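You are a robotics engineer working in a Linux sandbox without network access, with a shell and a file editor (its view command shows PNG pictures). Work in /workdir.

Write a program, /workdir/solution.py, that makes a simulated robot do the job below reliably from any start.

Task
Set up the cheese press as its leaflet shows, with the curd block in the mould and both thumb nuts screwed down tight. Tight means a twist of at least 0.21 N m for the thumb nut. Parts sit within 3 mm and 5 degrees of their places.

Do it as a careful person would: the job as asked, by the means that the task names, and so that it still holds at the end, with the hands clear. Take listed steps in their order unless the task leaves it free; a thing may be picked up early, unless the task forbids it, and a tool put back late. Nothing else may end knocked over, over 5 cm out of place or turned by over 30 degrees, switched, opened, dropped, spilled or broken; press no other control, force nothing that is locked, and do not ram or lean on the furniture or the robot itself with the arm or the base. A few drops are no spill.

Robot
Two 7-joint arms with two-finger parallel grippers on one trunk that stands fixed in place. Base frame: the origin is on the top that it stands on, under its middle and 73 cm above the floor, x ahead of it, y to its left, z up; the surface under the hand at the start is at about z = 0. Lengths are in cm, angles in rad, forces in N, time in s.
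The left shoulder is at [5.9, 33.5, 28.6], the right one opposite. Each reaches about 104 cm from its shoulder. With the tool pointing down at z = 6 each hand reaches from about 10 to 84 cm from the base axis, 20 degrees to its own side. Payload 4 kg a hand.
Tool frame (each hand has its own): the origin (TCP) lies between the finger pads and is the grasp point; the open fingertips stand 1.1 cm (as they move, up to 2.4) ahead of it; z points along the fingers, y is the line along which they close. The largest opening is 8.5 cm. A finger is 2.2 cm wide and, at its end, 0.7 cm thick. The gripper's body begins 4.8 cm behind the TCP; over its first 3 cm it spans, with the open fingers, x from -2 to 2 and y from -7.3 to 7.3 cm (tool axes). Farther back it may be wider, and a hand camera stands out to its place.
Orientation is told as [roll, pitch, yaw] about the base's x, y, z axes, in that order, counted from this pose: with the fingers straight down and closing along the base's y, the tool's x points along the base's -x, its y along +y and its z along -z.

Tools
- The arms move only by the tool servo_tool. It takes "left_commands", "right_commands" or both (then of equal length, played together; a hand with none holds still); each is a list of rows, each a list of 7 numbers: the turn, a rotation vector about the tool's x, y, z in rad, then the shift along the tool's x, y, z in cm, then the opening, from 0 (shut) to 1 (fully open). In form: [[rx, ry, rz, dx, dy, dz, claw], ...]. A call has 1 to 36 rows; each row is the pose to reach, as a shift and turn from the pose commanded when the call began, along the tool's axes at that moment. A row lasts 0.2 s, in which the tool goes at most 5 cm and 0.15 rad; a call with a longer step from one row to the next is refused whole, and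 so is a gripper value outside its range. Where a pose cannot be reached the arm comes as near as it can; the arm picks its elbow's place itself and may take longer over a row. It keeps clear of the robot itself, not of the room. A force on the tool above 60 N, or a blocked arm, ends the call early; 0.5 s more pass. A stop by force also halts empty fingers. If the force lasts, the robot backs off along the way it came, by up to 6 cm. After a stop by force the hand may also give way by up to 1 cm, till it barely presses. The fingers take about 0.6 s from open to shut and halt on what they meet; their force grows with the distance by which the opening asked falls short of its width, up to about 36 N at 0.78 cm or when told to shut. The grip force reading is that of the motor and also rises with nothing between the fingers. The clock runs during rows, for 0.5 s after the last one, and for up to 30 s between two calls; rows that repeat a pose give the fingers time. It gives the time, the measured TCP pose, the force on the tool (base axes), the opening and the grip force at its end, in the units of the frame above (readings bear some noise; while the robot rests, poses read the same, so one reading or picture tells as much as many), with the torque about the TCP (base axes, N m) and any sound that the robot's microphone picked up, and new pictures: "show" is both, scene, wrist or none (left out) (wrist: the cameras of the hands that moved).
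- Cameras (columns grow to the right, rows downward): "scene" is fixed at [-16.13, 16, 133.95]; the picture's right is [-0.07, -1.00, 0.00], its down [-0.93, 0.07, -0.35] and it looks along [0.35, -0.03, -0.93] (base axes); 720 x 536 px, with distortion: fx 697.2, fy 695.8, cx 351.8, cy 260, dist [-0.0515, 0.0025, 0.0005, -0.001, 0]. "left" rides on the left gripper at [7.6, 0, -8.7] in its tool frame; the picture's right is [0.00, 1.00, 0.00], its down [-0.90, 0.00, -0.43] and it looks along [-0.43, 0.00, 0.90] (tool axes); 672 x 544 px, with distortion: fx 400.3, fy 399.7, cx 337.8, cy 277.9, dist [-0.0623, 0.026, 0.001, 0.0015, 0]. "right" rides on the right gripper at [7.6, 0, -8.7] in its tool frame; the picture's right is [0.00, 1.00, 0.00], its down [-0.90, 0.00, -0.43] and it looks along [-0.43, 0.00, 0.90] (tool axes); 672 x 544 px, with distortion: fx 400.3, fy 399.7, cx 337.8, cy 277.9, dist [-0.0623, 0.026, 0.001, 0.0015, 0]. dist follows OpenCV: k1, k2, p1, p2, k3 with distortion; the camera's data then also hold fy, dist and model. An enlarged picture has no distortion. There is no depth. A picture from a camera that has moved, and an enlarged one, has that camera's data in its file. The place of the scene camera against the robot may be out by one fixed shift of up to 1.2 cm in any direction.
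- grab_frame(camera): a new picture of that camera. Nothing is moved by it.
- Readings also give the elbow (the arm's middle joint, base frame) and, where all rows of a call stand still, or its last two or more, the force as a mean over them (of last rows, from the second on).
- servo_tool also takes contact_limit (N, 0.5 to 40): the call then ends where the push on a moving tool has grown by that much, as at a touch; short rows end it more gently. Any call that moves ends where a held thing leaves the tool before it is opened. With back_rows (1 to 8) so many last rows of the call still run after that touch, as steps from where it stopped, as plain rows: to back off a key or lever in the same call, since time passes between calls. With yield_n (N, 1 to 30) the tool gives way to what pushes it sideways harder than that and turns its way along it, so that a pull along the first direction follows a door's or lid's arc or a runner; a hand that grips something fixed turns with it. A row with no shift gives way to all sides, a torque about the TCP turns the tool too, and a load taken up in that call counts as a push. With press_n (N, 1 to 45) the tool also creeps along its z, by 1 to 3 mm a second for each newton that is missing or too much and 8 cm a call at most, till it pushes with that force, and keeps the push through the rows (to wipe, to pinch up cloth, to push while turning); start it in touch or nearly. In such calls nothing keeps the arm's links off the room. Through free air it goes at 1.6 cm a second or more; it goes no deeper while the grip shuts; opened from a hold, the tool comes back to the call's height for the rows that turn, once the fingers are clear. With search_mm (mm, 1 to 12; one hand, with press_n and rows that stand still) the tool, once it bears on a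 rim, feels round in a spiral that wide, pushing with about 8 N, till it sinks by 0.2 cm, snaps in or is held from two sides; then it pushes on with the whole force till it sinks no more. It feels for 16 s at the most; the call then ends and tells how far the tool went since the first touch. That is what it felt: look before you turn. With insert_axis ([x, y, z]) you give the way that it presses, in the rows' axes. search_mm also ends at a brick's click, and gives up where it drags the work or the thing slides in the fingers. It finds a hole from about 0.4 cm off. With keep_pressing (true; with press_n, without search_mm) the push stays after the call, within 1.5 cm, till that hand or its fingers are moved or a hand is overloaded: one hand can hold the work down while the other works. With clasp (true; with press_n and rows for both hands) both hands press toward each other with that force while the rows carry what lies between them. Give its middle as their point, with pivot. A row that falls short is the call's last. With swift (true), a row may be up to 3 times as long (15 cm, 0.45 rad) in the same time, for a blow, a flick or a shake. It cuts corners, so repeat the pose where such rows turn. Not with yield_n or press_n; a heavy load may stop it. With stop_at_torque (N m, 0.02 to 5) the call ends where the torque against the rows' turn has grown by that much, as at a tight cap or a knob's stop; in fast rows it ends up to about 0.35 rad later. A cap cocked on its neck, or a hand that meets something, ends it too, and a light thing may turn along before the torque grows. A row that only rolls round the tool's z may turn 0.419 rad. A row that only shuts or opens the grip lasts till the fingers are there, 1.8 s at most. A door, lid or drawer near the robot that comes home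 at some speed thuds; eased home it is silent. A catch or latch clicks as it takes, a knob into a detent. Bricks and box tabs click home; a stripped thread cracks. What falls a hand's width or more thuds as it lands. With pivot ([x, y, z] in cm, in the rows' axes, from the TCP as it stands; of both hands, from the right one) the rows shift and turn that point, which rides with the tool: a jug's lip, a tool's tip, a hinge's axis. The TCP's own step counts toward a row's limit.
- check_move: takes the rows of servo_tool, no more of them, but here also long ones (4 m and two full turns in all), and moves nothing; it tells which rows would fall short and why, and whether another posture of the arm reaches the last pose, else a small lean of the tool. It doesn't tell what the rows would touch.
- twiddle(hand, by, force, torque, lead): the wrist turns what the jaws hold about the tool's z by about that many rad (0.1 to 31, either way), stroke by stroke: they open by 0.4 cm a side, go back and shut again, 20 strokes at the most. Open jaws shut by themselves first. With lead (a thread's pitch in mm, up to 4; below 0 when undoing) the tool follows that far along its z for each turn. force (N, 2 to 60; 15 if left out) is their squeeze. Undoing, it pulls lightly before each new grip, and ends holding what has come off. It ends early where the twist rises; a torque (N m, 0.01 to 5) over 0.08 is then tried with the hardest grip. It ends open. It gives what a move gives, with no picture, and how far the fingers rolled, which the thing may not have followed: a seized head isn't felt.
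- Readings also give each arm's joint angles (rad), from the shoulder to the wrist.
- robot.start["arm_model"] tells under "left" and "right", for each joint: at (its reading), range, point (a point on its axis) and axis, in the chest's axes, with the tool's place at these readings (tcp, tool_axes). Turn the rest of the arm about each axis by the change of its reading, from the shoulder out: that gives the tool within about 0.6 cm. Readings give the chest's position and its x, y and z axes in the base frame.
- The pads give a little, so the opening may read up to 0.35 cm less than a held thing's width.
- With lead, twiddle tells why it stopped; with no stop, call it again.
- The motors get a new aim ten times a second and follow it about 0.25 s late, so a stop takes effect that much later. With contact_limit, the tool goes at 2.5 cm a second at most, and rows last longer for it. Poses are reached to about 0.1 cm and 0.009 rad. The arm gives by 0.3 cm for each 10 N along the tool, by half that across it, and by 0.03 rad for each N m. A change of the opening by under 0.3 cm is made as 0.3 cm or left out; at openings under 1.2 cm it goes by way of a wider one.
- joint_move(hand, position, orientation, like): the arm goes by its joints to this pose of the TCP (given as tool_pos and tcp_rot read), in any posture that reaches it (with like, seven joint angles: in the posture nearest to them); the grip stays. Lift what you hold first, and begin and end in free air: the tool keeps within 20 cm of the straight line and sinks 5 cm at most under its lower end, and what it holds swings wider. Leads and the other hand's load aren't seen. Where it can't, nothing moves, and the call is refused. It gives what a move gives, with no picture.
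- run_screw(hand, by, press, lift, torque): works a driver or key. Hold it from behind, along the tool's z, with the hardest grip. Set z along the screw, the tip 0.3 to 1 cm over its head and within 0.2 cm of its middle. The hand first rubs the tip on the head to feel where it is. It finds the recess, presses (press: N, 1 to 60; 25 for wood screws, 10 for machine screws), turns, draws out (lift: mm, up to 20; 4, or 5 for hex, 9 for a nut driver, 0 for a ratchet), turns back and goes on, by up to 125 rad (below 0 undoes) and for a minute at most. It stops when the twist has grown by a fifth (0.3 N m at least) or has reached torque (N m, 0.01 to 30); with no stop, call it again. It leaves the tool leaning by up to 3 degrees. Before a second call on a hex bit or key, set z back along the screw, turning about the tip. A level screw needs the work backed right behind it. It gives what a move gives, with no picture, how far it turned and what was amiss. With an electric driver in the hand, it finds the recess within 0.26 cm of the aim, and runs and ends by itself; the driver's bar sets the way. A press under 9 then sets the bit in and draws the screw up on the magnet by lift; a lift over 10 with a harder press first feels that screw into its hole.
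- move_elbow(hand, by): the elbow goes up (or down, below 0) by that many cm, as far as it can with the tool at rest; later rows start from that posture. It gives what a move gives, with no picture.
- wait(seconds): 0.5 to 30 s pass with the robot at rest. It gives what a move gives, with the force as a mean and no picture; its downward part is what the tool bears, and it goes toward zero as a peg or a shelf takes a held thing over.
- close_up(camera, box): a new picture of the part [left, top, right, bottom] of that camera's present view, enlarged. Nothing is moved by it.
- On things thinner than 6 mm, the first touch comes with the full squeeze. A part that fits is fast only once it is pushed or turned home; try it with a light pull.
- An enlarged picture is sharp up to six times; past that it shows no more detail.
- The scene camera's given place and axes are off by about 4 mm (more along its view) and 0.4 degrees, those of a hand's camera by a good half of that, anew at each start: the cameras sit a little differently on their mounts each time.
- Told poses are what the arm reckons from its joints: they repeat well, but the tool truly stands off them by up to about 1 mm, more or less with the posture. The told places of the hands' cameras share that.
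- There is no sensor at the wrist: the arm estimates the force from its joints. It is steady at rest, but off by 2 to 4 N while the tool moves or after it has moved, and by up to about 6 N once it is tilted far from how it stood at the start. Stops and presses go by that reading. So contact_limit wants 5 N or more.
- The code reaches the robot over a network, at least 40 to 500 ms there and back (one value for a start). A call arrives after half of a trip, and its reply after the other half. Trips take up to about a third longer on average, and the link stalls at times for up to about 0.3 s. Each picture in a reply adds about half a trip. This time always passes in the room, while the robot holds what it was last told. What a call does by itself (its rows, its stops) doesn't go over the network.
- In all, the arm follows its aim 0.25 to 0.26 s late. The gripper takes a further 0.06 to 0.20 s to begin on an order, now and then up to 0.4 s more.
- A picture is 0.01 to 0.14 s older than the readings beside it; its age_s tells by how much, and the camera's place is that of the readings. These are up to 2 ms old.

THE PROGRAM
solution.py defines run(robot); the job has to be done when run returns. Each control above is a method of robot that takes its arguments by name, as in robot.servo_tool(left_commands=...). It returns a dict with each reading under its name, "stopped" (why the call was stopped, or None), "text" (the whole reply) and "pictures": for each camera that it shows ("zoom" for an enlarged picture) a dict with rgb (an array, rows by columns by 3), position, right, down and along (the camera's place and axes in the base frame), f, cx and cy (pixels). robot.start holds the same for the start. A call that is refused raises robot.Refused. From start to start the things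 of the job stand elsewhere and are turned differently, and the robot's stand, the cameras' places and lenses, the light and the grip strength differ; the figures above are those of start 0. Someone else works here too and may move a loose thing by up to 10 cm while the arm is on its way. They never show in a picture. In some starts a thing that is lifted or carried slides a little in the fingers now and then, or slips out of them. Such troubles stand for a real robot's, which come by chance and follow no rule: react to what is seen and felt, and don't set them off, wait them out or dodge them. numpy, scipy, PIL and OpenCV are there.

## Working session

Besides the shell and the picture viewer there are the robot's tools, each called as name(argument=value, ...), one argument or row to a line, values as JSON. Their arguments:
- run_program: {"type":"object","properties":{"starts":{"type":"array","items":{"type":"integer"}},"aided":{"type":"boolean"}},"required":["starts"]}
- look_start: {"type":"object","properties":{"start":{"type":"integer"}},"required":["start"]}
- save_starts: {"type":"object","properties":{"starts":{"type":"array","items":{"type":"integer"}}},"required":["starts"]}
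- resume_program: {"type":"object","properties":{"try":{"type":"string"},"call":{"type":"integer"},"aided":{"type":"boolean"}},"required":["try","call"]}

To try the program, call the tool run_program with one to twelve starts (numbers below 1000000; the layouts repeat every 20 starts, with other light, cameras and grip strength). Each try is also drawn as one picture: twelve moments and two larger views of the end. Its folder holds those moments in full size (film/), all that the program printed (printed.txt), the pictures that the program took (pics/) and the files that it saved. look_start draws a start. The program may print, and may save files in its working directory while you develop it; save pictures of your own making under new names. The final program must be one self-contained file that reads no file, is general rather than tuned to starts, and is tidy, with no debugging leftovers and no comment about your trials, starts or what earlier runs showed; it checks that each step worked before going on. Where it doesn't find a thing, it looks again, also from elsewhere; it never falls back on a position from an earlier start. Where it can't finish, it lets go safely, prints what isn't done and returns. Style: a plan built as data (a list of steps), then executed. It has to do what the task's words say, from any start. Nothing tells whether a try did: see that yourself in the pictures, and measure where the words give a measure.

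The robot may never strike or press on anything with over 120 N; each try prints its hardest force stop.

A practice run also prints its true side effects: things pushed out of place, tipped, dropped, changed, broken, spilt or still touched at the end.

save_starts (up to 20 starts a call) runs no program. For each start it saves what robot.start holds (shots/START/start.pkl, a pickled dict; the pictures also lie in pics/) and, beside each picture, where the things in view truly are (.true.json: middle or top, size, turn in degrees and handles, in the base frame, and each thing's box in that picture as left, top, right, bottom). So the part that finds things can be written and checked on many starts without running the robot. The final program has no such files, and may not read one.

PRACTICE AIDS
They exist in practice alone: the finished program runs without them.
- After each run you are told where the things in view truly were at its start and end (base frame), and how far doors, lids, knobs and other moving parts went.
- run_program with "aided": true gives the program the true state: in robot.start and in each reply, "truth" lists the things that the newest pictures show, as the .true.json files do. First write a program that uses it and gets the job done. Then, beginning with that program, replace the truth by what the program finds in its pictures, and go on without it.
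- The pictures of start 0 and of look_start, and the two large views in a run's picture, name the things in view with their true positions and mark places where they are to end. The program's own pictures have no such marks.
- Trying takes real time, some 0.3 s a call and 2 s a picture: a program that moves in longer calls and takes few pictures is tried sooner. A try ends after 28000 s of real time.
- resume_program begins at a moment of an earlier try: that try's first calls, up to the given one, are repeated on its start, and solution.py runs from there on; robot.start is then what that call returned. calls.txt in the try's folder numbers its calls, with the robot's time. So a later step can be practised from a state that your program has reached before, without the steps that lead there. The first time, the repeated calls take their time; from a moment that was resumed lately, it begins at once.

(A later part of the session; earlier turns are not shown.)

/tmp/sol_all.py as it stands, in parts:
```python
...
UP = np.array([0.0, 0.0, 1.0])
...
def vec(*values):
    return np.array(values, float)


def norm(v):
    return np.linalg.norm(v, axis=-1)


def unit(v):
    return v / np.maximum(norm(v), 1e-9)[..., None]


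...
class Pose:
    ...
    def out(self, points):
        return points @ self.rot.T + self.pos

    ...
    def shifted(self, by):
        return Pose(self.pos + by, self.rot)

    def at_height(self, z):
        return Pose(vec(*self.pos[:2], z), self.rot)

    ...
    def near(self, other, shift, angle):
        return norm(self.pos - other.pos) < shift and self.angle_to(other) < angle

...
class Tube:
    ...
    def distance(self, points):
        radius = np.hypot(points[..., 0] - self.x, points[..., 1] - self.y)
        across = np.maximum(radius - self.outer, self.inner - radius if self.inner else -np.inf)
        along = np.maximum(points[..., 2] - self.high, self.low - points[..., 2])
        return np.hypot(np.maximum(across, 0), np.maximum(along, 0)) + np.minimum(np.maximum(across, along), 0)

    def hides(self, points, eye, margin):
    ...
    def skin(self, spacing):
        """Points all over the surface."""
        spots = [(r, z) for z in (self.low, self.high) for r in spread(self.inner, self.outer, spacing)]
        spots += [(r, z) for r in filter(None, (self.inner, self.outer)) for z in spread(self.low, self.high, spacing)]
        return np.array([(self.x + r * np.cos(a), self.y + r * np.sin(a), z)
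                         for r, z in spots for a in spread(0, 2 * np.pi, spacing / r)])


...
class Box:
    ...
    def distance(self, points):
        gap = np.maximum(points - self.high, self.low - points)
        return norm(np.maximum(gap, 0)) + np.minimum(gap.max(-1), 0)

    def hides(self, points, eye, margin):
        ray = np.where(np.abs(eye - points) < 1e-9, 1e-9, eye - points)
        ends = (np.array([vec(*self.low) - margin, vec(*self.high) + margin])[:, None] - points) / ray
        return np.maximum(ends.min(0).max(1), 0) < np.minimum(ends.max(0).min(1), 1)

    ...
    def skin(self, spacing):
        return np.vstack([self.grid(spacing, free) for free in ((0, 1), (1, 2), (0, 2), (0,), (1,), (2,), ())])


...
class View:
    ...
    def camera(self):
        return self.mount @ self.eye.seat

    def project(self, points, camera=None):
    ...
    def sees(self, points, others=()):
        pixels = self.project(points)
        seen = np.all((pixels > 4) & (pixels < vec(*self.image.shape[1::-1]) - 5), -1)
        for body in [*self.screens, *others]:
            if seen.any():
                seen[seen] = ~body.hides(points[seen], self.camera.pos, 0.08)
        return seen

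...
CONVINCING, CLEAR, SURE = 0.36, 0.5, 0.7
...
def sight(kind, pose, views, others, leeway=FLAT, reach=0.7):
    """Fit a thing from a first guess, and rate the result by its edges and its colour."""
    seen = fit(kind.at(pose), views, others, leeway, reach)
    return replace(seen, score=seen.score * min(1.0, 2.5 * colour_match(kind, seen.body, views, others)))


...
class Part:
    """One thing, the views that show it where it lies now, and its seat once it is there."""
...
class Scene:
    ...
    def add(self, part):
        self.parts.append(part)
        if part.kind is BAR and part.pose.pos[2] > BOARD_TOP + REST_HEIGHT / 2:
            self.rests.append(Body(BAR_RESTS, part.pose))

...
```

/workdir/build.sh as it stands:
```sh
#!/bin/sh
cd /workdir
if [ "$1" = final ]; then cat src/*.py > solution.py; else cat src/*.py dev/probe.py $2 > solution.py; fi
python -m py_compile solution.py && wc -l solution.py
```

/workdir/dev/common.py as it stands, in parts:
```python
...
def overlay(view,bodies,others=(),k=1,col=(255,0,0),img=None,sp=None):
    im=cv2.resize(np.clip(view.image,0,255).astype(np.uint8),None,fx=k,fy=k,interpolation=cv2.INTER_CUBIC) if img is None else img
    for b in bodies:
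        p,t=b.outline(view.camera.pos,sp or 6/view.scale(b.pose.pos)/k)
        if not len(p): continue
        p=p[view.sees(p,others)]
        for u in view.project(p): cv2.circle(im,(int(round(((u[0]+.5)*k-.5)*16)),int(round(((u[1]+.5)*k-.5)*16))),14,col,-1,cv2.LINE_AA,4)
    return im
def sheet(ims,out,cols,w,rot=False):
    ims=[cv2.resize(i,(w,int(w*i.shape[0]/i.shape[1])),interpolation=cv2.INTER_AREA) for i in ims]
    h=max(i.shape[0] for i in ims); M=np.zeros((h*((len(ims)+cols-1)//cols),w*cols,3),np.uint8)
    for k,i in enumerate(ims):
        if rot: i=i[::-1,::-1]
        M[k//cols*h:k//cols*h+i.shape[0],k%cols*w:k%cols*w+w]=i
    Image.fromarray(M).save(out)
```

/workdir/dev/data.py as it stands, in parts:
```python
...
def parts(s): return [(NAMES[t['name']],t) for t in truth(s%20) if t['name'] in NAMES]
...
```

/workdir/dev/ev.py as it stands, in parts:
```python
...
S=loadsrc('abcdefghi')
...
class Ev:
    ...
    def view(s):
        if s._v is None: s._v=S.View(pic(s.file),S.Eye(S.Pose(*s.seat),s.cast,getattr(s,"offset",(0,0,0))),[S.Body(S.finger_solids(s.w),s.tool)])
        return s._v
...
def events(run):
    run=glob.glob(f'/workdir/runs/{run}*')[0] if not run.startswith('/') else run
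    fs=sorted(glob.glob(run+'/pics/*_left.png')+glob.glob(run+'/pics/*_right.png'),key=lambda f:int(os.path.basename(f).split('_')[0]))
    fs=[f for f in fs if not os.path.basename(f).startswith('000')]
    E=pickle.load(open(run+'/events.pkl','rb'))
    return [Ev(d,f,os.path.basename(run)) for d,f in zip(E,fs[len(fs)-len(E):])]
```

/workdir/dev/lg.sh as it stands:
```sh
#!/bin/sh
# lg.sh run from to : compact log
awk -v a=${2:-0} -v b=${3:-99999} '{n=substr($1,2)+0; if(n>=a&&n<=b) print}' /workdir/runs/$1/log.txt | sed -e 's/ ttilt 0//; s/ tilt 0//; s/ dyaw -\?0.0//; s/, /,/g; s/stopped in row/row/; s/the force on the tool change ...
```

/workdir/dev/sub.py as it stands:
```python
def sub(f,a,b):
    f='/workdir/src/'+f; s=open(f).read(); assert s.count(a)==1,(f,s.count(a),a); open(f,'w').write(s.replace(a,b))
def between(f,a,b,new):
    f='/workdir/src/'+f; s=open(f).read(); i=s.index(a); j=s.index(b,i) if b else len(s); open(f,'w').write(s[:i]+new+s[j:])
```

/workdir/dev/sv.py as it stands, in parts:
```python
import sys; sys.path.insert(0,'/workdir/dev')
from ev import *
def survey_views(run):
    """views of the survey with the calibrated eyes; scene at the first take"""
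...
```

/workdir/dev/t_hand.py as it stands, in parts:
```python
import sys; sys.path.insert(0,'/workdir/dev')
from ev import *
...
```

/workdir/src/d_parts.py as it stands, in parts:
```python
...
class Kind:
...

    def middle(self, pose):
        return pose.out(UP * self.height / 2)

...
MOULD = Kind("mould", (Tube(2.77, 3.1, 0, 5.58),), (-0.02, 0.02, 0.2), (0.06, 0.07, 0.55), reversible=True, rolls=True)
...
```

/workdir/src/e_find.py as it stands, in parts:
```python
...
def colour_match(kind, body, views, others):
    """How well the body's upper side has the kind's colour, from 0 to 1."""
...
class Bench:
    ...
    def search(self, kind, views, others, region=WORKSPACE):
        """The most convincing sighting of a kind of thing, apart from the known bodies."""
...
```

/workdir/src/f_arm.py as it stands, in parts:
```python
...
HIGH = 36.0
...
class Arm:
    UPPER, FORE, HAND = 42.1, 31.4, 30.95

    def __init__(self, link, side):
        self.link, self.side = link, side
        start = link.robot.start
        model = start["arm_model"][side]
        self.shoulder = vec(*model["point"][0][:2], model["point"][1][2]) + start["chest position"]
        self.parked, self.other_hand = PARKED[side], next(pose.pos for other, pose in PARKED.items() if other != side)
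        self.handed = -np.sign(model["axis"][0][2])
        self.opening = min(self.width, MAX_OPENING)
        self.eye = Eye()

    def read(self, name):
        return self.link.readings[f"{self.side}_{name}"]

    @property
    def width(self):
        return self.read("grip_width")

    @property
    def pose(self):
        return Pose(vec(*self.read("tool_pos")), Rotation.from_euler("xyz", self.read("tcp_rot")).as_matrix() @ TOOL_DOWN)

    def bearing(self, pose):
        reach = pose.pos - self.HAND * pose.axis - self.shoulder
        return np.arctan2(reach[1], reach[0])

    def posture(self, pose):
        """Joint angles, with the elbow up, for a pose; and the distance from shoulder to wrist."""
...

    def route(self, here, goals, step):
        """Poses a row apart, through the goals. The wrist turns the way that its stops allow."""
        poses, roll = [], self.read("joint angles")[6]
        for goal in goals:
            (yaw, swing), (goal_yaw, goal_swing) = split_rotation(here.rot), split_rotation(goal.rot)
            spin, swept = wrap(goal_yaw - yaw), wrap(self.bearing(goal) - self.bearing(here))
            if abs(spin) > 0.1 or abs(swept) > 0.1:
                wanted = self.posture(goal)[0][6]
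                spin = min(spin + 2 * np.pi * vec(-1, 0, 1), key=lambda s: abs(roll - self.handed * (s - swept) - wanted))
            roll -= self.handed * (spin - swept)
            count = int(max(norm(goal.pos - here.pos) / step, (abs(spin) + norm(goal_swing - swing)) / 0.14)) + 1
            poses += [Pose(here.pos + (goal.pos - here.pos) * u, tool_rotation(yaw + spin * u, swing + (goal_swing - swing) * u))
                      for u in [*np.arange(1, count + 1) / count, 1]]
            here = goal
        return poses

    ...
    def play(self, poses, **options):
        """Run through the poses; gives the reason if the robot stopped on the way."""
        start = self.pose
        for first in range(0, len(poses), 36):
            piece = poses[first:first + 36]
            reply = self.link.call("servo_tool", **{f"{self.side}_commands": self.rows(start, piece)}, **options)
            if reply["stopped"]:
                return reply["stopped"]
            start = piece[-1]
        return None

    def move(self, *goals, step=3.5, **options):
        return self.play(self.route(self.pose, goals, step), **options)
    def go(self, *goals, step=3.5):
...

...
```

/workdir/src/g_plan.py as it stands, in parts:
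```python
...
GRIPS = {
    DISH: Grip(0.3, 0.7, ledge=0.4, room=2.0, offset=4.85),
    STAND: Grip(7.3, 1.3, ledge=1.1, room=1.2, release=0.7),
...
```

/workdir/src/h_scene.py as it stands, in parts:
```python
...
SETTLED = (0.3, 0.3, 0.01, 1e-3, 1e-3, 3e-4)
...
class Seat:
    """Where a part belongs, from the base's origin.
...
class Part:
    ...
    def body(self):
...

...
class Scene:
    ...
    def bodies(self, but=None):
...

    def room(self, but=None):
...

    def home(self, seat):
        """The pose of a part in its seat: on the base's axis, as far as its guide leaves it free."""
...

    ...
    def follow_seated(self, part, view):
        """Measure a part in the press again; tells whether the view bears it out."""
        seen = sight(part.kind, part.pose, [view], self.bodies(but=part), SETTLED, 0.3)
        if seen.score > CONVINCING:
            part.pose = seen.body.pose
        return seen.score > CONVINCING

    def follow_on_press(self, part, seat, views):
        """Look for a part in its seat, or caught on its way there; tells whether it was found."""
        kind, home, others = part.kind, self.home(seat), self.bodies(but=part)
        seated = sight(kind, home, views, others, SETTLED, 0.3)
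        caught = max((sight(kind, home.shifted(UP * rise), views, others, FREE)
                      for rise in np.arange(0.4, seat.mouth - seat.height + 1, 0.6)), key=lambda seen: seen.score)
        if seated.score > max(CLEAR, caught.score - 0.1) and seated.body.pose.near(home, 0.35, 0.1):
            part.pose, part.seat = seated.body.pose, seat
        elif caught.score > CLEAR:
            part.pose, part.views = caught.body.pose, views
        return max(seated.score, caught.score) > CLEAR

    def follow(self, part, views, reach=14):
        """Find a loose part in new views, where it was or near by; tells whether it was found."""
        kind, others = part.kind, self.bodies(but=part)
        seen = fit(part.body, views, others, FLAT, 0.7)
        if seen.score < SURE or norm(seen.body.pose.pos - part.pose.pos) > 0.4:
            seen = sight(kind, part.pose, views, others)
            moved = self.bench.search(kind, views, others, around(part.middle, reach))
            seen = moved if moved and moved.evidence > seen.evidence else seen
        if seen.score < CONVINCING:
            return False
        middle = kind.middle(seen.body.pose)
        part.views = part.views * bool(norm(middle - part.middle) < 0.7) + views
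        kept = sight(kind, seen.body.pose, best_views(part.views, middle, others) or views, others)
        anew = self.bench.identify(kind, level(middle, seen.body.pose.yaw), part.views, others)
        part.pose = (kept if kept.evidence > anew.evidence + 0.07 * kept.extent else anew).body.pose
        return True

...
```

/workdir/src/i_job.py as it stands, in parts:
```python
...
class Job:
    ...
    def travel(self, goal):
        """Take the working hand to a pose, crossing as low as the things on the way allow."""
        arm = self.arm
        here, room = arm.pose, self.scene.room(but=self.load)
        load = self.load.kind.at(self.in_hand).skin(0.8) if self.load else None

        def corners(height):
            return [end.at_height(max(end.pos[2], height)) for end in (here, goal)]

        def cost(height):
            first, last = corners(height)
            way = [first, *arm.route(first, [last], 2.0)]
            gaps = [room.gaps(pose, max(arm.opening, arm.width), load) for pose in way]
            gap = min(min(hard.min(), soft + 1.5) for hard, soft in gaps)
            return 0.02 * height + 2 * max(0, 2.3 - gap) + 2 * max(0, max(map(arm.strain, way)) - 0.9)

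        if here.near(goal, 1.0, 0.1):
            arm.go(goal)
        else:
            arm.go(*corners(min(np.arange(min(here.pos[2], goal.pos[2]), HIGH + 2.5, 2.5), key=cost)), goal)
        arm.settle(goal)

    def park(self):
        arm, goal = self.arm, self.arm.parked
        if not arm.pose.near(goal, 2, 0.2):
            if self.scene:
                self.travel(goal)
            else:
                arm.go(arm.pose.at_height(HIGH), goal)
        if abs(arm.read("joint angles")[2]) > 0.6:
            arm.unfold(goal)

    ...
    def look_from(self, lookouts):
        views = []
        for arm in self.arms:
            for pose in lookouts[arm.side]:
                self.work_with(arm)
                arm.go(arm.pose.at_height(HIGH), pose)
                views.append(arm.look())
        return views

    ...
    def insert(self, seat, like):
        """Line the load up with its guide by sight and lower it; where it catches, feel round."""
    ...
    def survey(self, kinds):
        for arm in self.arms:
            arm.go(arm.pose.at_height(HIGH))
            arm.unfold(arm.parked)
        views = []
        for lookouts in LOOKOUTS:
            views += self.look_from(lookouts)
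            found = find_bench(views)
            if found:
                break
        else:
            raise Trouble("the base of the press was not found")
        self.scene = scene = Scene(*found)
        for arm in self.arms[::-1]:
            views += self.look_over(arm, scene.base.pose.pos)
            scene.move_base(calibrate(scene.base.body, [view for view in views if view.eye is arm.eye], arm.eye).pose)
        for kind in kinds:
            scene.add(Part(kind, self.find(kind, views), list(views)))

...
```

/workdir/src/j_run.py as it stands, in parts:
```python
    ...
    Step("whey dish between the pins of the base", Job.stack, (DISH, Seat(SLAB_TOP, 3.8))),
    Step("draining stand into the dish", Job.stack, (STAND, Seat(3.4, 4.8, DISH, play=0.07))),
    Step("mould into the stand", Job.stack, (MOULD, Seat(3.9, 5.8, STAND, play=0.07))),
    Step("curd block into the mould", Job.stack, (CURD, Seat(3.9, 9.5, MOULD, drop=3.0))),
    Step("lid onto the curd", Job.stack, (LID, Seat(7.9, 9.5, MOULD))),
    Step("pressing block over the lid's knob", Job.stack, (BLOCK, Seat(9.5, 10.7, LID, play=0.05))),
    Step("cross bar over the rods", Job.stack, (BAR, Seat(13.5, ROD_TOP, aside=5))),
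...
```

```bash
cd /workdir && python - <<'E'
import sys; sys.path.insert(0,'/workdir/dev')
from sub import *
sub('f_arm.py','''            if reply["stopped"]:
                return reply["stopped"]
            start = piece[-1]
''','''            start = piece[-1]
            if reply["stopped"] or not self.pose.near(start, 0.9, 0.1):
                return reply["stopped"] or "a pose on the way is out of its reach"
''')
sub('f_arm.py','''    def route(self, here''','''    def raised(self, pose, height):
        """The pose at a height or above it, drawn toward the shoulder where it would be out of reach there."""
        if pose.pos[2] >= height:
            return pose
        pose = pose.at_height(height)
        reach = pose.pos - self.HAND * pose.axis - self.shoulder
        excess = norm(reach[:2]) - np.sqrt(self.EASY_SPAN ** 2 - reach[2] ** 2)
        return pose.shifted(-unit(reach * (1, 1, 0)) * max(excess, 0))

    def route(self, here''')
sub('f_arm.py','UPPER, FORE, HAND = 42.1, 31.4, 30.95','UPPER, FORE, HAND, EASY_SPAN = 42.1, 31.4, 30.95, 69.0')
between('i_job.py','        def corners(height):','        if here.near(goal, 1.0, 0.1):','''        def corners(height):
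            return [arm.raised(end, height) for end in (here, goal)]

        def gap(way):
            gaps = [room.gaps(pose, max(arm.opening, arm.width), load) for pose in way]
            return min(min(hard.min(), soft + 1.5) for hard, soft in gaps)

        def cost(height):
            first, last = corners(height)
            across = [first, *arm.route(first, [last], 2.0)]
            slopes = arm.route(here, [first], 2.0) + arm.route(last, [goal], 2.0)
            strain = max(map(arm.strain, across))
            return (0.02 * height + 2 * max(0, 2.3 - gap(across)) + 4 * max(0, 0.5 - gap(slopes))
                    + 2 * max(0, strain - 0.9) + 10 * max(0, strain - 1.1))

''')
sub('i_job.py','arm.go(arm.pose.at_height(HIGH), goal)','arm.go(arm.raised(arm.pose, HIGH), goal)')
sub('i_job.py','arm.go(arm.pose.at_height(HIGH), pose)','arm.go(arm.raised(arm.pose, HIGH), pose)')
sub('i_job.py','arm.go(arm.pose.at_height(HIGH))','arm.go(arm.raised(arm.pose, HIGH))')
sub('g_plan.py','offset=4.85','offset=4.72')
sub('d_parts.py','''    def middle(self, pose):''','''    @property
    def shaded(self):
        """The same kind as it may look in the shade of a hand or of other parts."""
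        return replace(self, tint=self.tint - 0.3 * UP, tint_range=1.5 * vec(*self.tint_range))

    def middle(self, pose):''')
sub('h_scene.py','seen = sight(part.kind, part.pose, [view], self.bodies(but=part), SETTLED, 0.3)','seen = sight(part.kind.shaded, part.pose, [view], self.bodies(but=part), SETTLED, 0.3)')
sub('h_scene.py','kind, home, others = part.kind, self.home(seat), self.bodies(but=part)','kind, home, others = part.kind.shaded, self.home(seat), self.bodies(but=part)')
sub('h_scene.py','''            seen = sight(kind, part.pose, views, others)
''','''            seen = sight(kind.shaded, part.pose, views, others)
''')
sub('h_scene.py','''        kept = sight(kind, seen.body.pose,''','''        kept = sight(kind.shaded, seen.body.pose,''')
sub('h_scene.py','''        part.pose = (kept if kept.evidence > anew.evidence + 0.07 * kept.extent else anew).body.pose
''','''        part.pose = (anew if anew.score > CONVINCING and anew.evidence > kept.evidence - 0.07 * kept.extent else kept).body.pose
''')
sub('j_run.py','DISH, play=0.07','DISH, play=0.1')
sub('j_run.py','STAND, play=0.07','STAND, play=0.1')
sub('j_run.py','Seat(7.9, 9.5, MOULD)','Seat(7.9, 9.5, MOULD, play=0.03)')
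sub('j_run.py','LID, play=0.05','LID, play=0.1')
E
dev/lg.sh 028_start7 195 280 170 | grep -v "  base\|seated\|lower\|hand freed"; dev/lg.sh 028_start5 262 292
```

```text
[200 t532]  confirm lid at [41.2,9.4,10.3] err [-0.01,-0.07,-0.01] off [-0.02,0.09,-0.0]
[200 t532] CHOOSE pressing block right cost 1.4 yaw 168>-135 lean 0>0 to [41.4,-20.6,2.9] RELAY
[203 t550]   follow True pressing block at [56.8,-20.4,1.9] tilt 90 err [-0.02,0.03,-0.01] ttilt 90 0.88/179/0.09 0.77/434/0.03 +21
[209 t565]  take True w 3.72 28.8 0.78/278/0.06 j3 -0.449
[210 t567]   STOP servo_tool row 4 (right hand): the held thing left the tool; the commanded pose is now the F [1.0,-0.2,-2.1]
[221 t589]  BASE again base at [41.0,9.3,2.5] err [0.04,0.01,-7.83] dyaw -0.1 0.85/1124/0.05 +4
[221 t589]  on press False False pressing block at [54.8,-20.0,3.0] err [-1.39,0.02,1.1] ttilt 90 0.19(0.01)/468/0.09 0.30(0.02)/415/1.38 0.29(0.01)/466/0.89 +1
[232 t616]   follow True pressing block at [56.1,-20.1,1.9] tilt 90 err [-0.05,-0.06,0.0] ttilt 90 0.24/345/0.28 0.24/345/0.28 +106
[232 t616]  found again pressing block at [56.1,-20.1,1.9] tilt 90 err [-0.05,-0.06,0.0] ttilt 90
[232 t616] CHOOSE pressing block right cost 1.7 yaw 168>-90 lean 0>0 to [42.8,-21.2,2.9] RELAY
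[238 t659]   follow True pressing block at [56.2,-20.1,1.9] tilt 90 err [-0.05,-0.05,-0.01] ttilt 90 0.84/177/0.01 0.74/496/0.00 +21
[244 t675]  take True w 3.77 28.6 0.73/280/0.04 j3 -0.253
[247 t682]   load pressing block at [42.9,-19.3,5.9] tilt 90 err [0.05,0.03,-0.07] ttilt 90 0.72/174/0.05 0.66/174/0.48 0.21/210/0.17
[252 t693] CHOOSE pressing block right cost 3.0 yaw 95>0 lean 38>54 to [41.1,9.4,10.6] direct
[255 t702]   follow True pressing block at [42.6,-19.2,2.9] tilt 90 err [-0.04,-0.05,-0.0] ttilt 90 0.74/181/0.22 0.73/181/0.00 +21
[261 t716]  take True w 3.77 28.8 0.90/232/0.02 j3 0.23
[265 t731]   load pressing block at [41.0,9.4,17.7] err [0.03,-0.02,-0.02] 0.91/146/0.06 0.30/215/0.14 0.39/300/0.15
[271 t745] TROUBLE in confirm the pressing block is not in its place 
[262 t668]   follow True thumb nut at [14.2,-21.1,1.0] tilt 13 err [0.05,-0.1,0.11] ttilt 13 0.70/84/0.11 0.74/225/0.09 +25
[268 t680]  take True w 3.12 20.4 0.73/71/0.14 +1 j3 -0.586
[271 t688]   load thumb nut at [35.6,1.9,24.3] err [0.09,-0.25,0.03] ttilt 1 0.87/70/0.03 0.23/118/0.08 0.32/126/0.03
[271 t688]   base  [-0.02,-0.0,-7.83] 0.82 0.78/56/0.03
[274 t694]   STOP servo_tool row 14 (right hand): F [-1.9,1.3,-2.7]
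[275 t696]   STOP servo_tool row 4 (right hand): F [-2.1,1.1,-3.1]
[275 t696]   lower left 1.50 F [-2.1,1.1,-3.1]
[279 t701]   load thumb nut at [35.5,1.7,24.4] err [0.1,-0.26,-0.01] ttilt 1 0.87/69/0.02 0.24/118/0.09 0.31/126/0.01
[279 t701]   base  [-0.06,-0.03,-7.83] 0.79 0.85/56/0.01
[282 t708]   STOP servo_tool row 14 (right hand): F [-1.5,0.0,-1.8]
[283 t710]   STOP servo_tool row 5 (right hand): F [-1.9,0.3,-1.2]
[283 t710]   lower left 1.50 F [-1.9,0.3,-1.2]
[287 t715]   load thumb nut at [35.5,1.8,24.4] err [0.08,-0.21,0.0] ttilt 1 0.91/68/0.03 0.25/118/0.12 0.32/125/0.03
[287 t715]   base  [-0.01,0.0,-7.83] 0.79 0.80/56/0.03
[290 t724]   lower left 0.05 F [-2.4,-0.8,-1.8]
```

```bash
cd /workdir && dev/lg.sh 028_start7 264 286 200; cat > /tmp/v.py <<'E'
import sys; sys.path.insert(0,'/workdir/dev')
from ev import *
ims=[]
for run,calls in (('028_start7',(265,271)),('028_start5',(262,266,271))):
  for e in events('/workdir/runs/'+run):
    if e.call in calls:
        k=S.BLOCK if run.endswith('7') else S.NUT
        p=min([q for q in e.parts if q.kind is k],key=lambda q:S.norm(q.middle-e.tool.pos))
        im=overlay(e.view,[p.body],k=2,sp=0.3); u=e.view.project(p.middle[None])[0]*2; x,y=int(max(u[0]-250,0)),int(max(u[1]-250,0)); ims.append(np.ascontiguousarray(im[y:y+500,x:x+500]))
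sheet(ims,'/tmp/a.png',5,380)
E
python /tmp/v.py
```

```text
[265 t731]   load pressing block at [41.0,9.4,17.7] err [0.03,-0.02,-0.02] 0.91/146/0.06 0.30/215/0.14 0.39/300/0.15
[265 t731]   seated True lid at [41.4,9.5,10.3] err [0.18,-0.04,-0.01] 0.59/109/0.13
[265 t731]   base  [0.14,0.04,-7.83] dyaw -0.1 0.79 
[268 t741]   lower left -0.08 F [1.0,2.0,1.4]
[271 t745]   seated False lid at [41.4,9.5,10.3] err [0.06,0.07,-0.01] 0.00/0/0.00
[271 t745]   base  [0.13,0.05,-7.83] dyaw -0.1 0.80 
[271 t745]   seated False pressing block at [41.3,9.4,12.5] err [0.02,0.05,0.0] 0.87(0.29)/178/0.16
[271 t745] TROUBLE in confirm the pressing block is not in its place 
[272 t748]  hand freed
[281 t773]  BASE again base at [41.1,9.3,2.5] err [0.06,0.01,-7.83] dyaw -0.1 0.85/1258/0.08 +4
[281 t773]  on press True True pressing block at [41.4,9.4,12.5] err [0.06,0.01,0.0] 0.69/465/0.11 0.72/465/0.37 0.72/465/0.95 +1
[281 t773]  found again pressing block at [41.4,9.4,12.5] err [0.06,0.01,0.0]
[281 t773] CHOOSE cross bar right cost 1.2 yaw -90>-94 lean 0>0 to [41.1,9.3,14.6] direct
[284 t779]   follow True cross bar at [25.5,9.0,3.0] err [-0.01,0.01,-0.0] dyaw -0.1 0.95/186/0.10 0.67(0.60)/765/0.02 +16
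```

View /tmp/a.png

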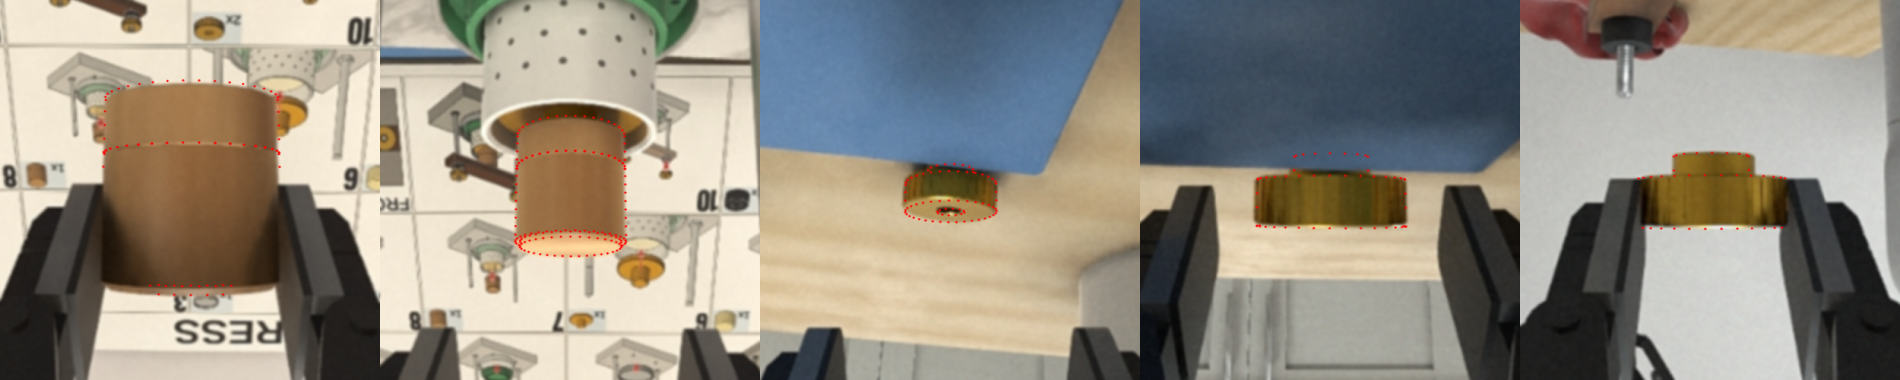

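```bash
cd /workdir && python - <<'E'
import sys; sys.path.insert(0,'/workdir/dev')
from sub import *
between('e_find.py','def colour_match','def sight','''def colour_match(kind, body, views, others):
    """How well the body's upper side, or else all that shows of it, has the kind's colour, from 0 to 1."""
    points = body.skin(float(np.clip(kind.radius / 5, 0.25, 3)))
    upper, outer = body.distance(points + 0.05 * UP) > 0.025, body.distance(points) > -0.01
    shown = np.array([outer & view.sees(points, others) & ~body.hides(points, view.camera.pos, -0.02) for view in views])
    likeness = np.array([kind.likeness(view, points) for view in views])
    return max(likeness[chosen].sum() / max(chosen.sum(), 1) for chosen in (shown & upper, shown))


''')
E
cat > dev/t_survey.py <<'E'
import sys; sys.path.insert(0,'/workdir/dev')
from sv import *
import time
for run in sorted(r for a in sys.argv[1:] for r in glob.glob(f'/workdir/runs/{a}*')):
    V,e=survey_views(run); sc=e.scene; old=sc.parts[1:]; sc.parts=sc.parts[:1]; out=[]; t0=time.time()
    for q in old:
        s=sc.bench.search(q.kind,V,sc.bodies())
        if not s: out.append(q.kind.name[:4]+':NONE'); continue
        p=S.Part(q.kind,s.body.pose); sc.add(p); d=min(S.norm(o.middle-p.middle) for o in old if o.kind is q.kind)
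        out.append(f"{q.kind.name[:4]}:{s.score:.2f}"+(f'!{d:.1f}' if d>0.3 else ''))
    print(os.path.basename(run),' '.join(out),f'{time.time()-t0:.0f}s',flush=True)
E
(python dev/t_survey.py 028 > /tmp/o1 &  python dev/t_survey.py 026 024_start0 > /tmp/o2; wait; cat /tmp/o1 /tmp/o2); ./build.sh
```

```text
028_start15 cros:0.88 whey:0.56 drai:0.85 moul:0.88 lid:0.64 thum:0.70 thum:0.70 curd:0.84 pres:0.65 coll:0.97 coll:0.93 59s
028_start2 cros:0.97 whey:0.62 drai:0.87 moul:0.88 lid:0.65 thum:0.75 thum:0.73 curd:0.75 pres:0.62 coll:0.95 coll:0.94 48s
028_start4 cros:0.92 whey:0.56 drai:0.87 moul:0.81 lid:0.68 thum:0.86 thum:0.78 curd:0.73 pres:0.60 coll:0.93 coll:0.86 39s
028_start5 cros:0.96 whey:0.59 drai:0.90 moul:0.89 lid:0.69 thum:0.88 thum:0.84 curd:0.76 pres:0.79 coll:0.90 coll:0.89 48s
028_start6 cros:0.78 whey:0.56 drai:0.78 moul:0.77 lid:0.61 thum:0.73 thum:0.67 curd:0.65 pres:0.51 coll:0.87 coll:0.97 46s
028_start7 cros:0.72 whey:0.54 drai:0.83 moul:0.85 lid:0.61 thum:0.69 thum:0.65 curd:0.78 pres:0.82 coll:0.89 coll:0.84 62s
024_start0 cros:0.93 whey:0.57 drai:0.84 moul:0.70 lid:0.53 thum:0.80 thum:0.70 curd:0.75 pres:0.55 coll:0.91 coll:0.85 66s
026_start11 cros:0.98 whey:0.68 drai:0.90 moul:0.91 lid:0.62 thum:0.82 thum:0.69 curd:0.87 pres:0.64 coll:0.97 coll:0.94 51s
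026_start15 cros:0.66 whey:0.58 drai:0.84 moul:0.80 lid:0.69 thum:0.66 thum:0.64 curd:0.83 pres:0.67 coll:0.93 coll:0.89 52s
026_start16 cros:0.73 whey:0.54 drai:0.78 moul:0.89 lid:0.64 thum:0.83 thum:0.64 curd:0.76 pres:0.55 coll:0.80 coll:0.90 42s
026_start18 cros:0.62 whey:0.44!0.4 drai:0.71 moul:0.73 lid:0.42 thum:0.53 thum:0.59!0.3 curd:0.47!0.4 pres:0.48!0.4 coll:0.80 coll:0.48!0.4 63s
026_start3 cros:0.91 whey:0.60 drai:0.90 moul:0.69 lid:0.53 thum:0.67 thum:0.62 curd:0.59 pres:0.61 coll:0.81 coll:0.74 50s
026_start5 cros:0.92 whey:0.57 drai:0.89 moul:0.82 lid:0.57 thum:0.87 thum:0.84 curd:0.76 pres:0.82 coll:0.87 coll:0.82 50s
1653 solution.py
```

run_program(
  starts=[2,4,6,8,9,10],
  aided=true,
)

```text
start 2: the program ran to its end; ended at 1377 s after 400 calls; force stops 0; side effects: none; picture: runs/029_start2/film.png
truly, at the start (base frame, cm): whey dish middle [45.6, 36.3, 1.9], turned 5.0 degrees; draining stand middle [25.4, 32.4, 2.2], turned 150.0 degrees; cheese mould middle [49.6, -0.6, 3.8], turned -164.0 degrees; curd block middle [44.0, -15.9, 3.0], turned 88.0 degrees; mould lid middle [36.5, -1.5, 2.4], turned -90.0 degrees; pressing block middle [32.8, -11.9, 3.0], turned 116.0 degrees; cross bar middle [25.5, 14.0, 3.0], turned -90.0 degrees; spacer collar middle [12.3, 1.6, 0.6], turned -116.0 degrees; spacer collar middle [30.7, -6.9, 1.6], turned 178.0 degrees; thumb nut middle [24.2, -6.0, 1.8], turned -90.0 degrees; thumb nut middle [15.1, -12.6, 0.8], turned 159.0 degrees; lid middle [66.5, -28.0, 16.7], turned -90.0 degrees; teal t-shirt middle [38.8, -31.0, 3.2], its own corners (two of the hem, then the upper outer ends) [[30.9, -31.5, 0.1], [38.1, -30.7, 0.1], [43.7, -40.9, 0.1], [33.3, -23.4, 0.1]],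 the middle of its top edge [47.2, -33.3, 0.5], 20% lying open; cheese press leaflet middle [64.5, 14.0, 13.3], turned -90.0 degrees; cheese press base middle [40.5, 14.0, 10.3], turned -90.0 degrees; glass storage jar middle [66.5, -28.0, 8.2], turned -90.0 degrees
truly, at the end (base frame, cm): whey dish middle [40.5, 13.9, 4.8], turned -25.0 degrees; draining stand middle [40.5, 14.0, 5.5], turned 120.0 degrees; cheese mould middle [40.5, 14.0, 7.6], turned -165.0 degrees; mould lid middle [40.6, 14.1, 10.2], turned -58.0 degrees; pressing block middle [40.5, 14.1, 12.4], turned -4.0 degrees; cross bar middle [40.4, 14.1, 15.2], turned -90.0 degrees; spacer collar middle [40.4, 21.2, 16.6], turned 38.0 degrees; spacer collar middle [40.5, 6.9, 16.7], turned -127.0 degrees; thumb nut middle [40.5, 6.8, 18.0], turned -60.0 degrees; thumb nut middle [40.5, 21.2, 17.9], turned -1.0 degrees; teal t-shirt middle [38.8, -31.0, 3.2], its own corners (two of the hem, then the upper outer ends) [[30.9, -31.5, 0.1], [38.1, -30.7, 0.1], [43.7, -40.9, 0.1], [33.3, -23.4, 0.1]], the middle of its top edge [47.2, -33.3, 0.5], 20% lying open; red napkin middle [36.5, 64.8, 1.7], its own corners [[34.4, 75.2, 0.1], [27.1, 63.6, 0.5], [35.6, 50.4, 2.6], [46.7, 70.4, 0.1]], 35% lying open; lid middle [66.5, 56.0, 16.7], turned -90.0 degrees; lid middle [66.5, 71.0, 16.7], turned -90.0 degrees
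whey dish between the pins of the base: the left hand was stopped: stopped in row 7 (left hand): the held thing left the tool; the commanded pose is now the measured one
The cheese press is set up and both thumb nuts are tight.

start 4: the program ran to its end; ended at 1313 s after 394 calls; force stops 0; side effects: none; picture: runs/029_start4/film.png
truly, at the start (base frame, cm): whey dish middle [39.5, 29.0, 1.9], turned -90.0 degrees; draining stand middle [23.1, 34.8, 2.2], turned 168.0 degrees; cheese mould middle [42.3, -9.5, 3.8], turned -147.0 degrees; curd block middle [39.1, -18.2, 3.0], turned -166.0 degrees; mould lid middle [31.5, -6.5, 2.4], turned -90.0 degrees; pressing block middle [29.6, -14.3, 3.0], turned 104.0 degrees; cross bar middle [20.5, 9.0, 3.0], turned -90.0 degrees; spacer collar middle [25.1, -8.8, 1.6], turned 171.0 degrees; spacer collar middle [19.1, -10.7, 1.6], turned -57.0 degrees; thumb nut middle [12.5, -11.7, 0.8], turned 102.0 degrees; thumb nut middle [14.7, -17.2, 1.0], turned 22.0 degrees; lid middle [61.5, -33.0, 16.7], turned -90.0 degrees; cheese press leaflet middle [59.5, 9.0, 13.3], turned -90.0 degrees; lid middle [61.5, 51.0, 16.7], turned -90.0 degrees; glass storage jar middle [61.5, -33.0, 8.2], turned -90.0 degrees; cheese press base middle [35.5, 9.0, 10.3], turned -90.0 degrees
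truly, at the end (base frame, cm): whey dish middle [35.4, 9.0, 4.8], turned -75.0 degrees; draining stand middle [35.5, 9.0, 5.5], turned 138.0 degrees; cheese mould middle [35.5, 9.0, 7.6], turned -147.0 degrees; mould lid middle [35.6, 9.1, 10.2], turned -60.0 degrees; pressing block middle [35.5, 9.0, 12.4], turned 148.0 degrees; cross bar middle [35.5, 9.1, 15.2], turned -90.0 degrees; spacer collar middle [35.4, 16.2, 16.6], turned -156.0 degrees; spacer collar middle [35.4, 1.9, 16.7], turned -53.0 degrees; thumb nut middle [35.5, 16.2, 17.9], turned -135.0 degrees; thumb nut middle [35.5, 1.8, 18.0], turned -28.0 degrees; teal t-shirt middle [33.8, -36.0, 3.2], its own corners (two of the hem, then the upper outer ends) [[25.9, -36.5, 0.1], [33.1, -35.7, 0.1], [38.7, -45.9, 0.1], [28.3, -28.4, 0.1]], the middle of its top edge [42.2, -38.3, 0.5], 20% lying open; red napkin middle [31.5, 59.8, 1.7], its own corners [[29.4, 70.2, 0.1], [22.1, 58.6, 0.5], [30.6, 45.4, 2.6], [41.7, 65.4, 0.1]], 35% lying open; lid middle [61.5, -33.0, 16.7], turned -90.0 degrees; lid middle [61.5, 51.0, 16.7], turned -90.0 degrees; lid middle [61.5, 66.0, 16.7], turned -90.0 degrees; glass storage jar middle [61.5, -33.0, 8.2], turned -90.0 degrees
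run a thumb nut down: the thumb nut is not on its rod
The cheese press is set up and both thumb nuts are tight.

start 6: the program ran to its end; ended at 1384 s after 447 calls; force stops 0; side effects: none; picture: runs/029_start6/film.png
truly, at the start (base frame, cm): whey dish middle [46.7, 41.9, 1.9], turned 1.0 degrees; draining stand middle [29.8, 53.3, 2.2], turned 29.0 degrees; cheese mould middle [44.4, 6.3, 3.8], turned -170.0 degrees; curd block middle [51.2, -4.7, 3.0], turned 17.0 degrees; mould lid middle [36.5, 8.5, 2.4], turned -90.0 degrees; pressing block middle [40.4, -1.5, 3.0], turned 134.0 degrees; cross bar middle [25.5, 24.0, 3.0], turned -90.0 degrees; spacer collar middle [23.8, 10.4, 1.6], turned 25.0 degrees; spacer collar middle [29.5, 3.5, 1.6], turned -90.0 degrees; thumb nut middle [24.2, 4.0, 1.8], turned -90.0 degrees; thumb nut middle [16.7, 2.1, 0.8], turned -138.0 degrees; lid middle [66.5, 66.0, 16.7], turned -90.0 degrees; teal t-shirt middle [38.8, -21.1, 3.2], its own corners (two of the hem, then the upper outer ends) [[30.9, -21.5, 0.1], [38.1, -20.7, 0.1], [43.7, -30.9, 0.1], [33.3, -13.4, 0.1]], the middle of its top edge [47.2, -23.3, 0.5], 20% lying open; cheese press base middle [40.5, 24.0, 10.3], turned -90.0 degrees; lid middle [66.5, -18.0, 16.7], turned -90.0 degrees; cheese press leaflet middle [64.5, 24.0, 13.3], turned -90.0 degrees
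truly, at the end (base frame, cm): whey dish middle [40.6, 24.1, 4.8], turned -78.0 degrees; draining stand middle [40.5, 23.9, 5.5], turned -171.0 degrees; cheese mould middle [40.5, 23.9, 7.6], turned -170.0 degrees; mould lid middle [40.6, 23.8, 10.2], turned -90.0 degrees; pressing block middle [40.5, 23.8, 12.4], turned 126.0 degrees; cross bar middle [40.4, 24.1, 15.2], turned -90.0 degrees; spacer collar middle [40.5, 16.8, 16.7], turned 37.0 degrees; spacer collar middle [40.4, 31.2, 16.6], turned -84.0 degrees; thumb nut middle [40.5, 16.8, 18.0], turned -90.0 degrees; thumb nut middle [40.5, 31.2, 17.9], turned 22.0 degrees; teal t-shirt middle [38.8, -21.1, 3.2], its own corners (two of the hem, then the upper outer ends) [[30.9, -21.5, 0.1], [38.1, -20.7, 0.1], [43.7, -30.9, 0.1], [33.3, -13.4, 0.1]], the middle of its top edge [47.2, -23.3, 0.5], 20% lying open; red napkin middle [36.5, 74.8, 1.7], its own corners [[34.4, 85.2, 0.1], [27.2, 73.5, 0.5], [35.6, 60.4, 2.6], [46.7, 80.4, 0.1]], 35% lying open; lid middle [66.5, 66.0, 16.7], turned -90.0 degrees
draining stand into the dish: the left hand was stopped: stopped in row 5 (left hand): the held thing left the tool; the commanded pose is now the measured one
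collar onto a rod: the collar is not between the fingers
collar onto a rod: the left hand was stopped: stopped in row 9 (left hand): the held thing left the tool; the commanded pose is now the measured one
The cheese press is set up and both thumb nuts are tight.

start 8: the program ran to its end; ended at 6903 s after 1437 calls; force stops 0; side effects: none; picture: runs/029_start8/film.png
truly, at the start (base frame, cm): whey dish middle [44.5, 34.0, 1.9], turned -90.0 degrees; draining stand middle [22.8, 35.9, 2.2], turned -33.0 degrees; cheese mould middle [48.3, -6.8, 3.8], turned -146.0 degrees; curd block middle [43.4, -16.4, 3.0], turned 116.0 degrees; mould lid middle [37.3, -1.6, 2.4], turned -63.0 degrees; pressing block middle [34.3, -16.1, 3.0], turned -63.0 degrees; cross bar middle [25.5, 14.0, 3.0], turned -90.0 degrees; spacer collar middle [30.1, 10.5, 1.6], turned -130.0 degrees; spacer collar middle [29.5, -6.5, 1.6], turned -90.0 degrees; thumb nut middle [16.1, -5.0, 0.8], turned -2.0 degrees; thumb nut middle [26.9, -12.6, 1.8], turned 29.0 degrees; cheese press base middle [40.5, 14.0, 10.3], turned -90.0 degrees; cheese press leaflet middle [64.5, 14.0, 13.3], turned -90.0 degrees; blue work board middle [37.0, 14.0, 1.1], turned -90.0 degrees; lid middle [66.5, 56.0, 16.7], turned -90.0 degrees; teal t-shirt middle [38.8, -31.1, 3.2], its own corners (two of the hem, then the upper outer ends) [[30.9, -31.5, 0.1], [38.1, -30.7, 0.1], [43.7, -40.9, 0.1], [33.3, -23.4, 0.1]], the middle of its top edge [47.2, -33.3, 0.5], 20% lying open
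truly, at the end (base frame, cm): whey dish middle [40.7, 13.9, 4.8], turned -92.0 degrees; draining stand middle [40.8, 14.0, 5.5], turned -111.0 degrees; cheese mould middle [40.8, 14.0, 7.6], turned -149.0 degrees; mould lid middle [40.7, 14.0, 10.2], turned -36.0 degrees; pressing block middle [40.8, 14.1, 12.4], turned 175.0 degrees; cross bar middle [40.6, 14.0, 15.2], turned -93.0 degrees; spacer collar middle [40.3, 6.9, 16.7], turned -137.0 degrees; spacer collar middle [41.0, 21.2, 16.6], turned -36.0 degrees; thumb nut middle [40.4, 6.8, 18.0], turned 42.0 degrees; thumb nut middle [41.0, 21.2, 17.9], turned -172.0 degrees; teal t-shirt middle [38.8, -31.1, 3.2], its own corners (two of the hem, then the upper outer ends) [[30.9, -31.5, 0.1], [38.1, -30.7, 0.1], [43.7, -40.9, 0.1], [33.3, -23.4, 0.1]], the middle of its top edge [47.2, -33.3, 0.5], 20% lying open; red napkin middle [36.5, 64.8, 1.7], its own corners [[34.4, 75.2, 0.1], [27.2, 63.5, 0.5], [35.6, 50.4, 2.6], [46.7, 70.4, 0.1]], 35% lying open; lid middle [66.5, 56.0, 16.7], turned -90.0 degrees; lid middle [66.5, -28.0, 16.7], turned -90.0 degrees; lid middle [66.5, 71.0, 16.7], turned -90.0 degrees
tighten both thumb nuts: the thumb nuts do not come tight
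tighten both thumb nuts: the thumb nuts do not come tight
tighten both thumb nuts: the thumb nuts do not come tight
tighten both thumb nuts: the thumb nuts do not come tight
tighten both thumb nuts: the thumb nuts do not come tight
tighten both thumb nuts: the thumb nuts do not come tight
The cheese press is set up and both thumb nuts are tight.

start 9: the program ran to its end; ended at 1331 s after 419 calls; force stops 0; side effects: none; picture: runs/029_start9/film.png
truly, at the start (base frame, cm): whey dish middle [43.0, 43.4, 1.9], turned -173.0 degrees; draining stand middle [30.8, 47.2, 2.2], turned 11.0 degrees; cheese mould middle [49.6, 8.8, 3.8], turned 179.0 degrees; curd block middle [48.3, -0.3, 3.0], turned 34.0 degrees; mould lid middle [37.9, 7.0, 2.4], turned 77.0 degrees; pressing block middle [35.3, -2.9, 3.0], turned -123.0 degrees; cross bar middle [25.5, 24.0, 3.0], turned -90.0 degrees; spacer collar middle [21.5, 9.7, 1.6], turned -123.0 degrees; spacer collar middle [29.5, 3.5, 1.6], turned -90.0 degrees; thumb nut middle [24.2, 4.0, 1.8], turned -90.0 degrees; thumb nut middle [27.2, -7.5, 1.8], turned 178.0 degrees; lid middle [66.5, 66.0, 16.7], turned -90.0 degrees; cheese press leaflet middle [64.5, 24.0, 13.3], turned -90.0 degrees; teal t-shirt middle [38.8, -21.0, 3.2], its own corners (two of the hem, then the upper outer ends) [[30.9, -21.5, 0.1], [38.1, -20.7, 0.1], [43.7, -30.9, 0.1], [33.3, -13.4, 0.1]], the middle of its top edge [47.2, -23.3, 0.5], 20% lying open; glass storage jar middle [66.5, 66.0, 8.2], turned -90.0 degrees; lid middle [66.5, -18.0, 16.7], turned -90.0 degrees
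truly, at the end (base frame, cm): whey dish middle [40.5, 24.1, 4.8], turned 141.0 degrees; draining stand middle [40.5, 24.1, 5.5], turned -49.0 degrees; cheese mould middle [40.6, 24.0, 7.6], turned 164.0 degrees; mould lid middle [40.5, 23.9, 10.2], turned 77.0 degrees; pressing block middle [40.4, 24.0, 12.4], turned -124.0 degrees; cross bar middle [40.4, 24.0, 15.2], turned -90.0 degrees; spacer collar middle [40.4, 16.9, 16.7], turned -79.0 degrees; spacer collar middle [40.5, 31.3, 16.6], turned -60.0 degrees; thumb nut middle [40.5, 16.8, 18.0], turned -90.0 degrees; thumb nut middle [40.5, 31.2, 17.9], turned 18.0 degrees; teal t-shirt middle [38.8, -21.0, 3.2], its own corners (two of the hem, then the upper outer ends) [[30.9, -21.5, 0.1], [38.1, -20.7, 0.1], [43.7, -30.9, 0.1], [33.3, -13.4, 0.1]], the middle of its top edge [47.2, -23.3, 0.5], 20% lying open; red napkin middle [36.5, 74.8, 1.7], its own corners [[34.4, 85.2, 0.1], [27.1, 73.6, 0.5], [35.6, 60.4, 2.6], [46.7, 80.4, 0.1]], 35% lying open; lid middle [66.5, -33.0, 16.7], turned -90.0 degrees; lid middle [66.5, 66.0, 16.7], turned -90.0 degrees
whey dish between the pins of the base: the left hand was stopped: stopped in row 4 (left hand): the held thing left the tool; the commanded pose is now the measured one
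thumb nut onto a rod: the left hand was stopped: stopped in row 10 (left hand): the held thing left the tool; the commanded pose is now the measured one
The cheese press is set up and both thumb nuts are tight.

start 10: the program ran to its end; ended at 1217 s after 357 calls; force stops 0; side effects: none; picture: runs/029_start10/film.png
truly, at the start (base frame, cm): whey dish middle [42.2, 44.1, 1.9], turned 101.0 degrees; draining stand middle [21.9, 44.9, 2.2], turned -100.0 degrees; cheese mould middle [47.1, 8.6, 3.8], turned -7.0 degrees; curd block middle [48.2, -2.4, 3.0], turned -66.0 degrees; mould lid middle [36.5, 8.5, 2.4], turned -90.0 degrees; pressing block middle [36.8, -5.1, 3.0], turned -90.0 degrees; cross bar middle [25.5, 24.0, 3.0], turned -90.0 degrees; spacer collar middle [12.0, 11.7, 0.6], turned -90.0 degrees; spacer collar middle [23.7, 2.8, 1.6], turned -21.0 degrees; thumb nut middle [16.9, 3.0, 0.8], turned 83.0 degrees; thumb nut middle [25.5, -6.9, 1.8], turned 31.0 degrees; lid middle [66.5, 66.0, 16.7], turned -90.0 degrees; teal t-shirt middle [38.8, -21.0, 3.2], its own corners (two of the hem, then the upper outer ends) [[30.9, -21.5, 0.1], [38.1, -20.7, 0.1], [43.7, -30.9, 0.1], [33.3, -13.4, 0.1]], the middle of its top edge [47.2, -23.3, 0.5], 20% lying open; cheese press base middle [40.5, 24.0, 10.3], turned -90.0 degrees; cheese press leaflet middle [64.5, 24.0, 13.3], turned -90.0 degrees; lid middle [66.5, -18.0, 16.7], turned -90.0 degrees
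truly, at the end (base frame, cm): whey dish middle [40.5, 23.9, 4.8], turned 86.0 degrees; draining stand middle [40.5, 24.0, 5.5], turned 171.0 degrees; cheese mould middle [40.5, 24.0, 7.6], turned -22.0 degrees; mould lid middle [40.6, 23.9, 10.2], turned -90.0 degrees; pressing block middle [40.6, 23.9, 12.4], turned -75.0 degrees; cross bar middle [40.4, 24.1, 15.2], turned -90.0 degrees; spacer collar middle [40.5, 31.2, 16.6], turned -98.0 degrees; spacer collar middle [40.4, 16.9, 16.7], turned 8.0 degrees; thumb nut middle [40.5, 31.2, 17.9], turned -133.0 degrees; thumb nut middle [40.5, 16.8, 18.0], turned 62.0 degrees; teal t-shirt middle [38.8, -21.0, 3.2], its own corners (two of the hem, then the upper outer ends) [[30.9, -21.5, 0.1], [38.1, -20.7, 0.1], [43.7, -30.9, 0.1], [33.3, -13.4, 0.1]], the middle of its top edge [47.2, -23.3, 0.5], 20% lying open; red napkin middle [36.5, 74.8, 1.7], its own corners [[34.4, 85.2, 0.1], [27.1, 73.6, 0.5], [35.6, 60.4, 2.6], [46.7, 80.4, 0.1]], 35% lying open; lid middle [66.5, -33.0, 16.7], turned -90.0 degrees
The cheese press is set up and both thumb nuts are tight.
```

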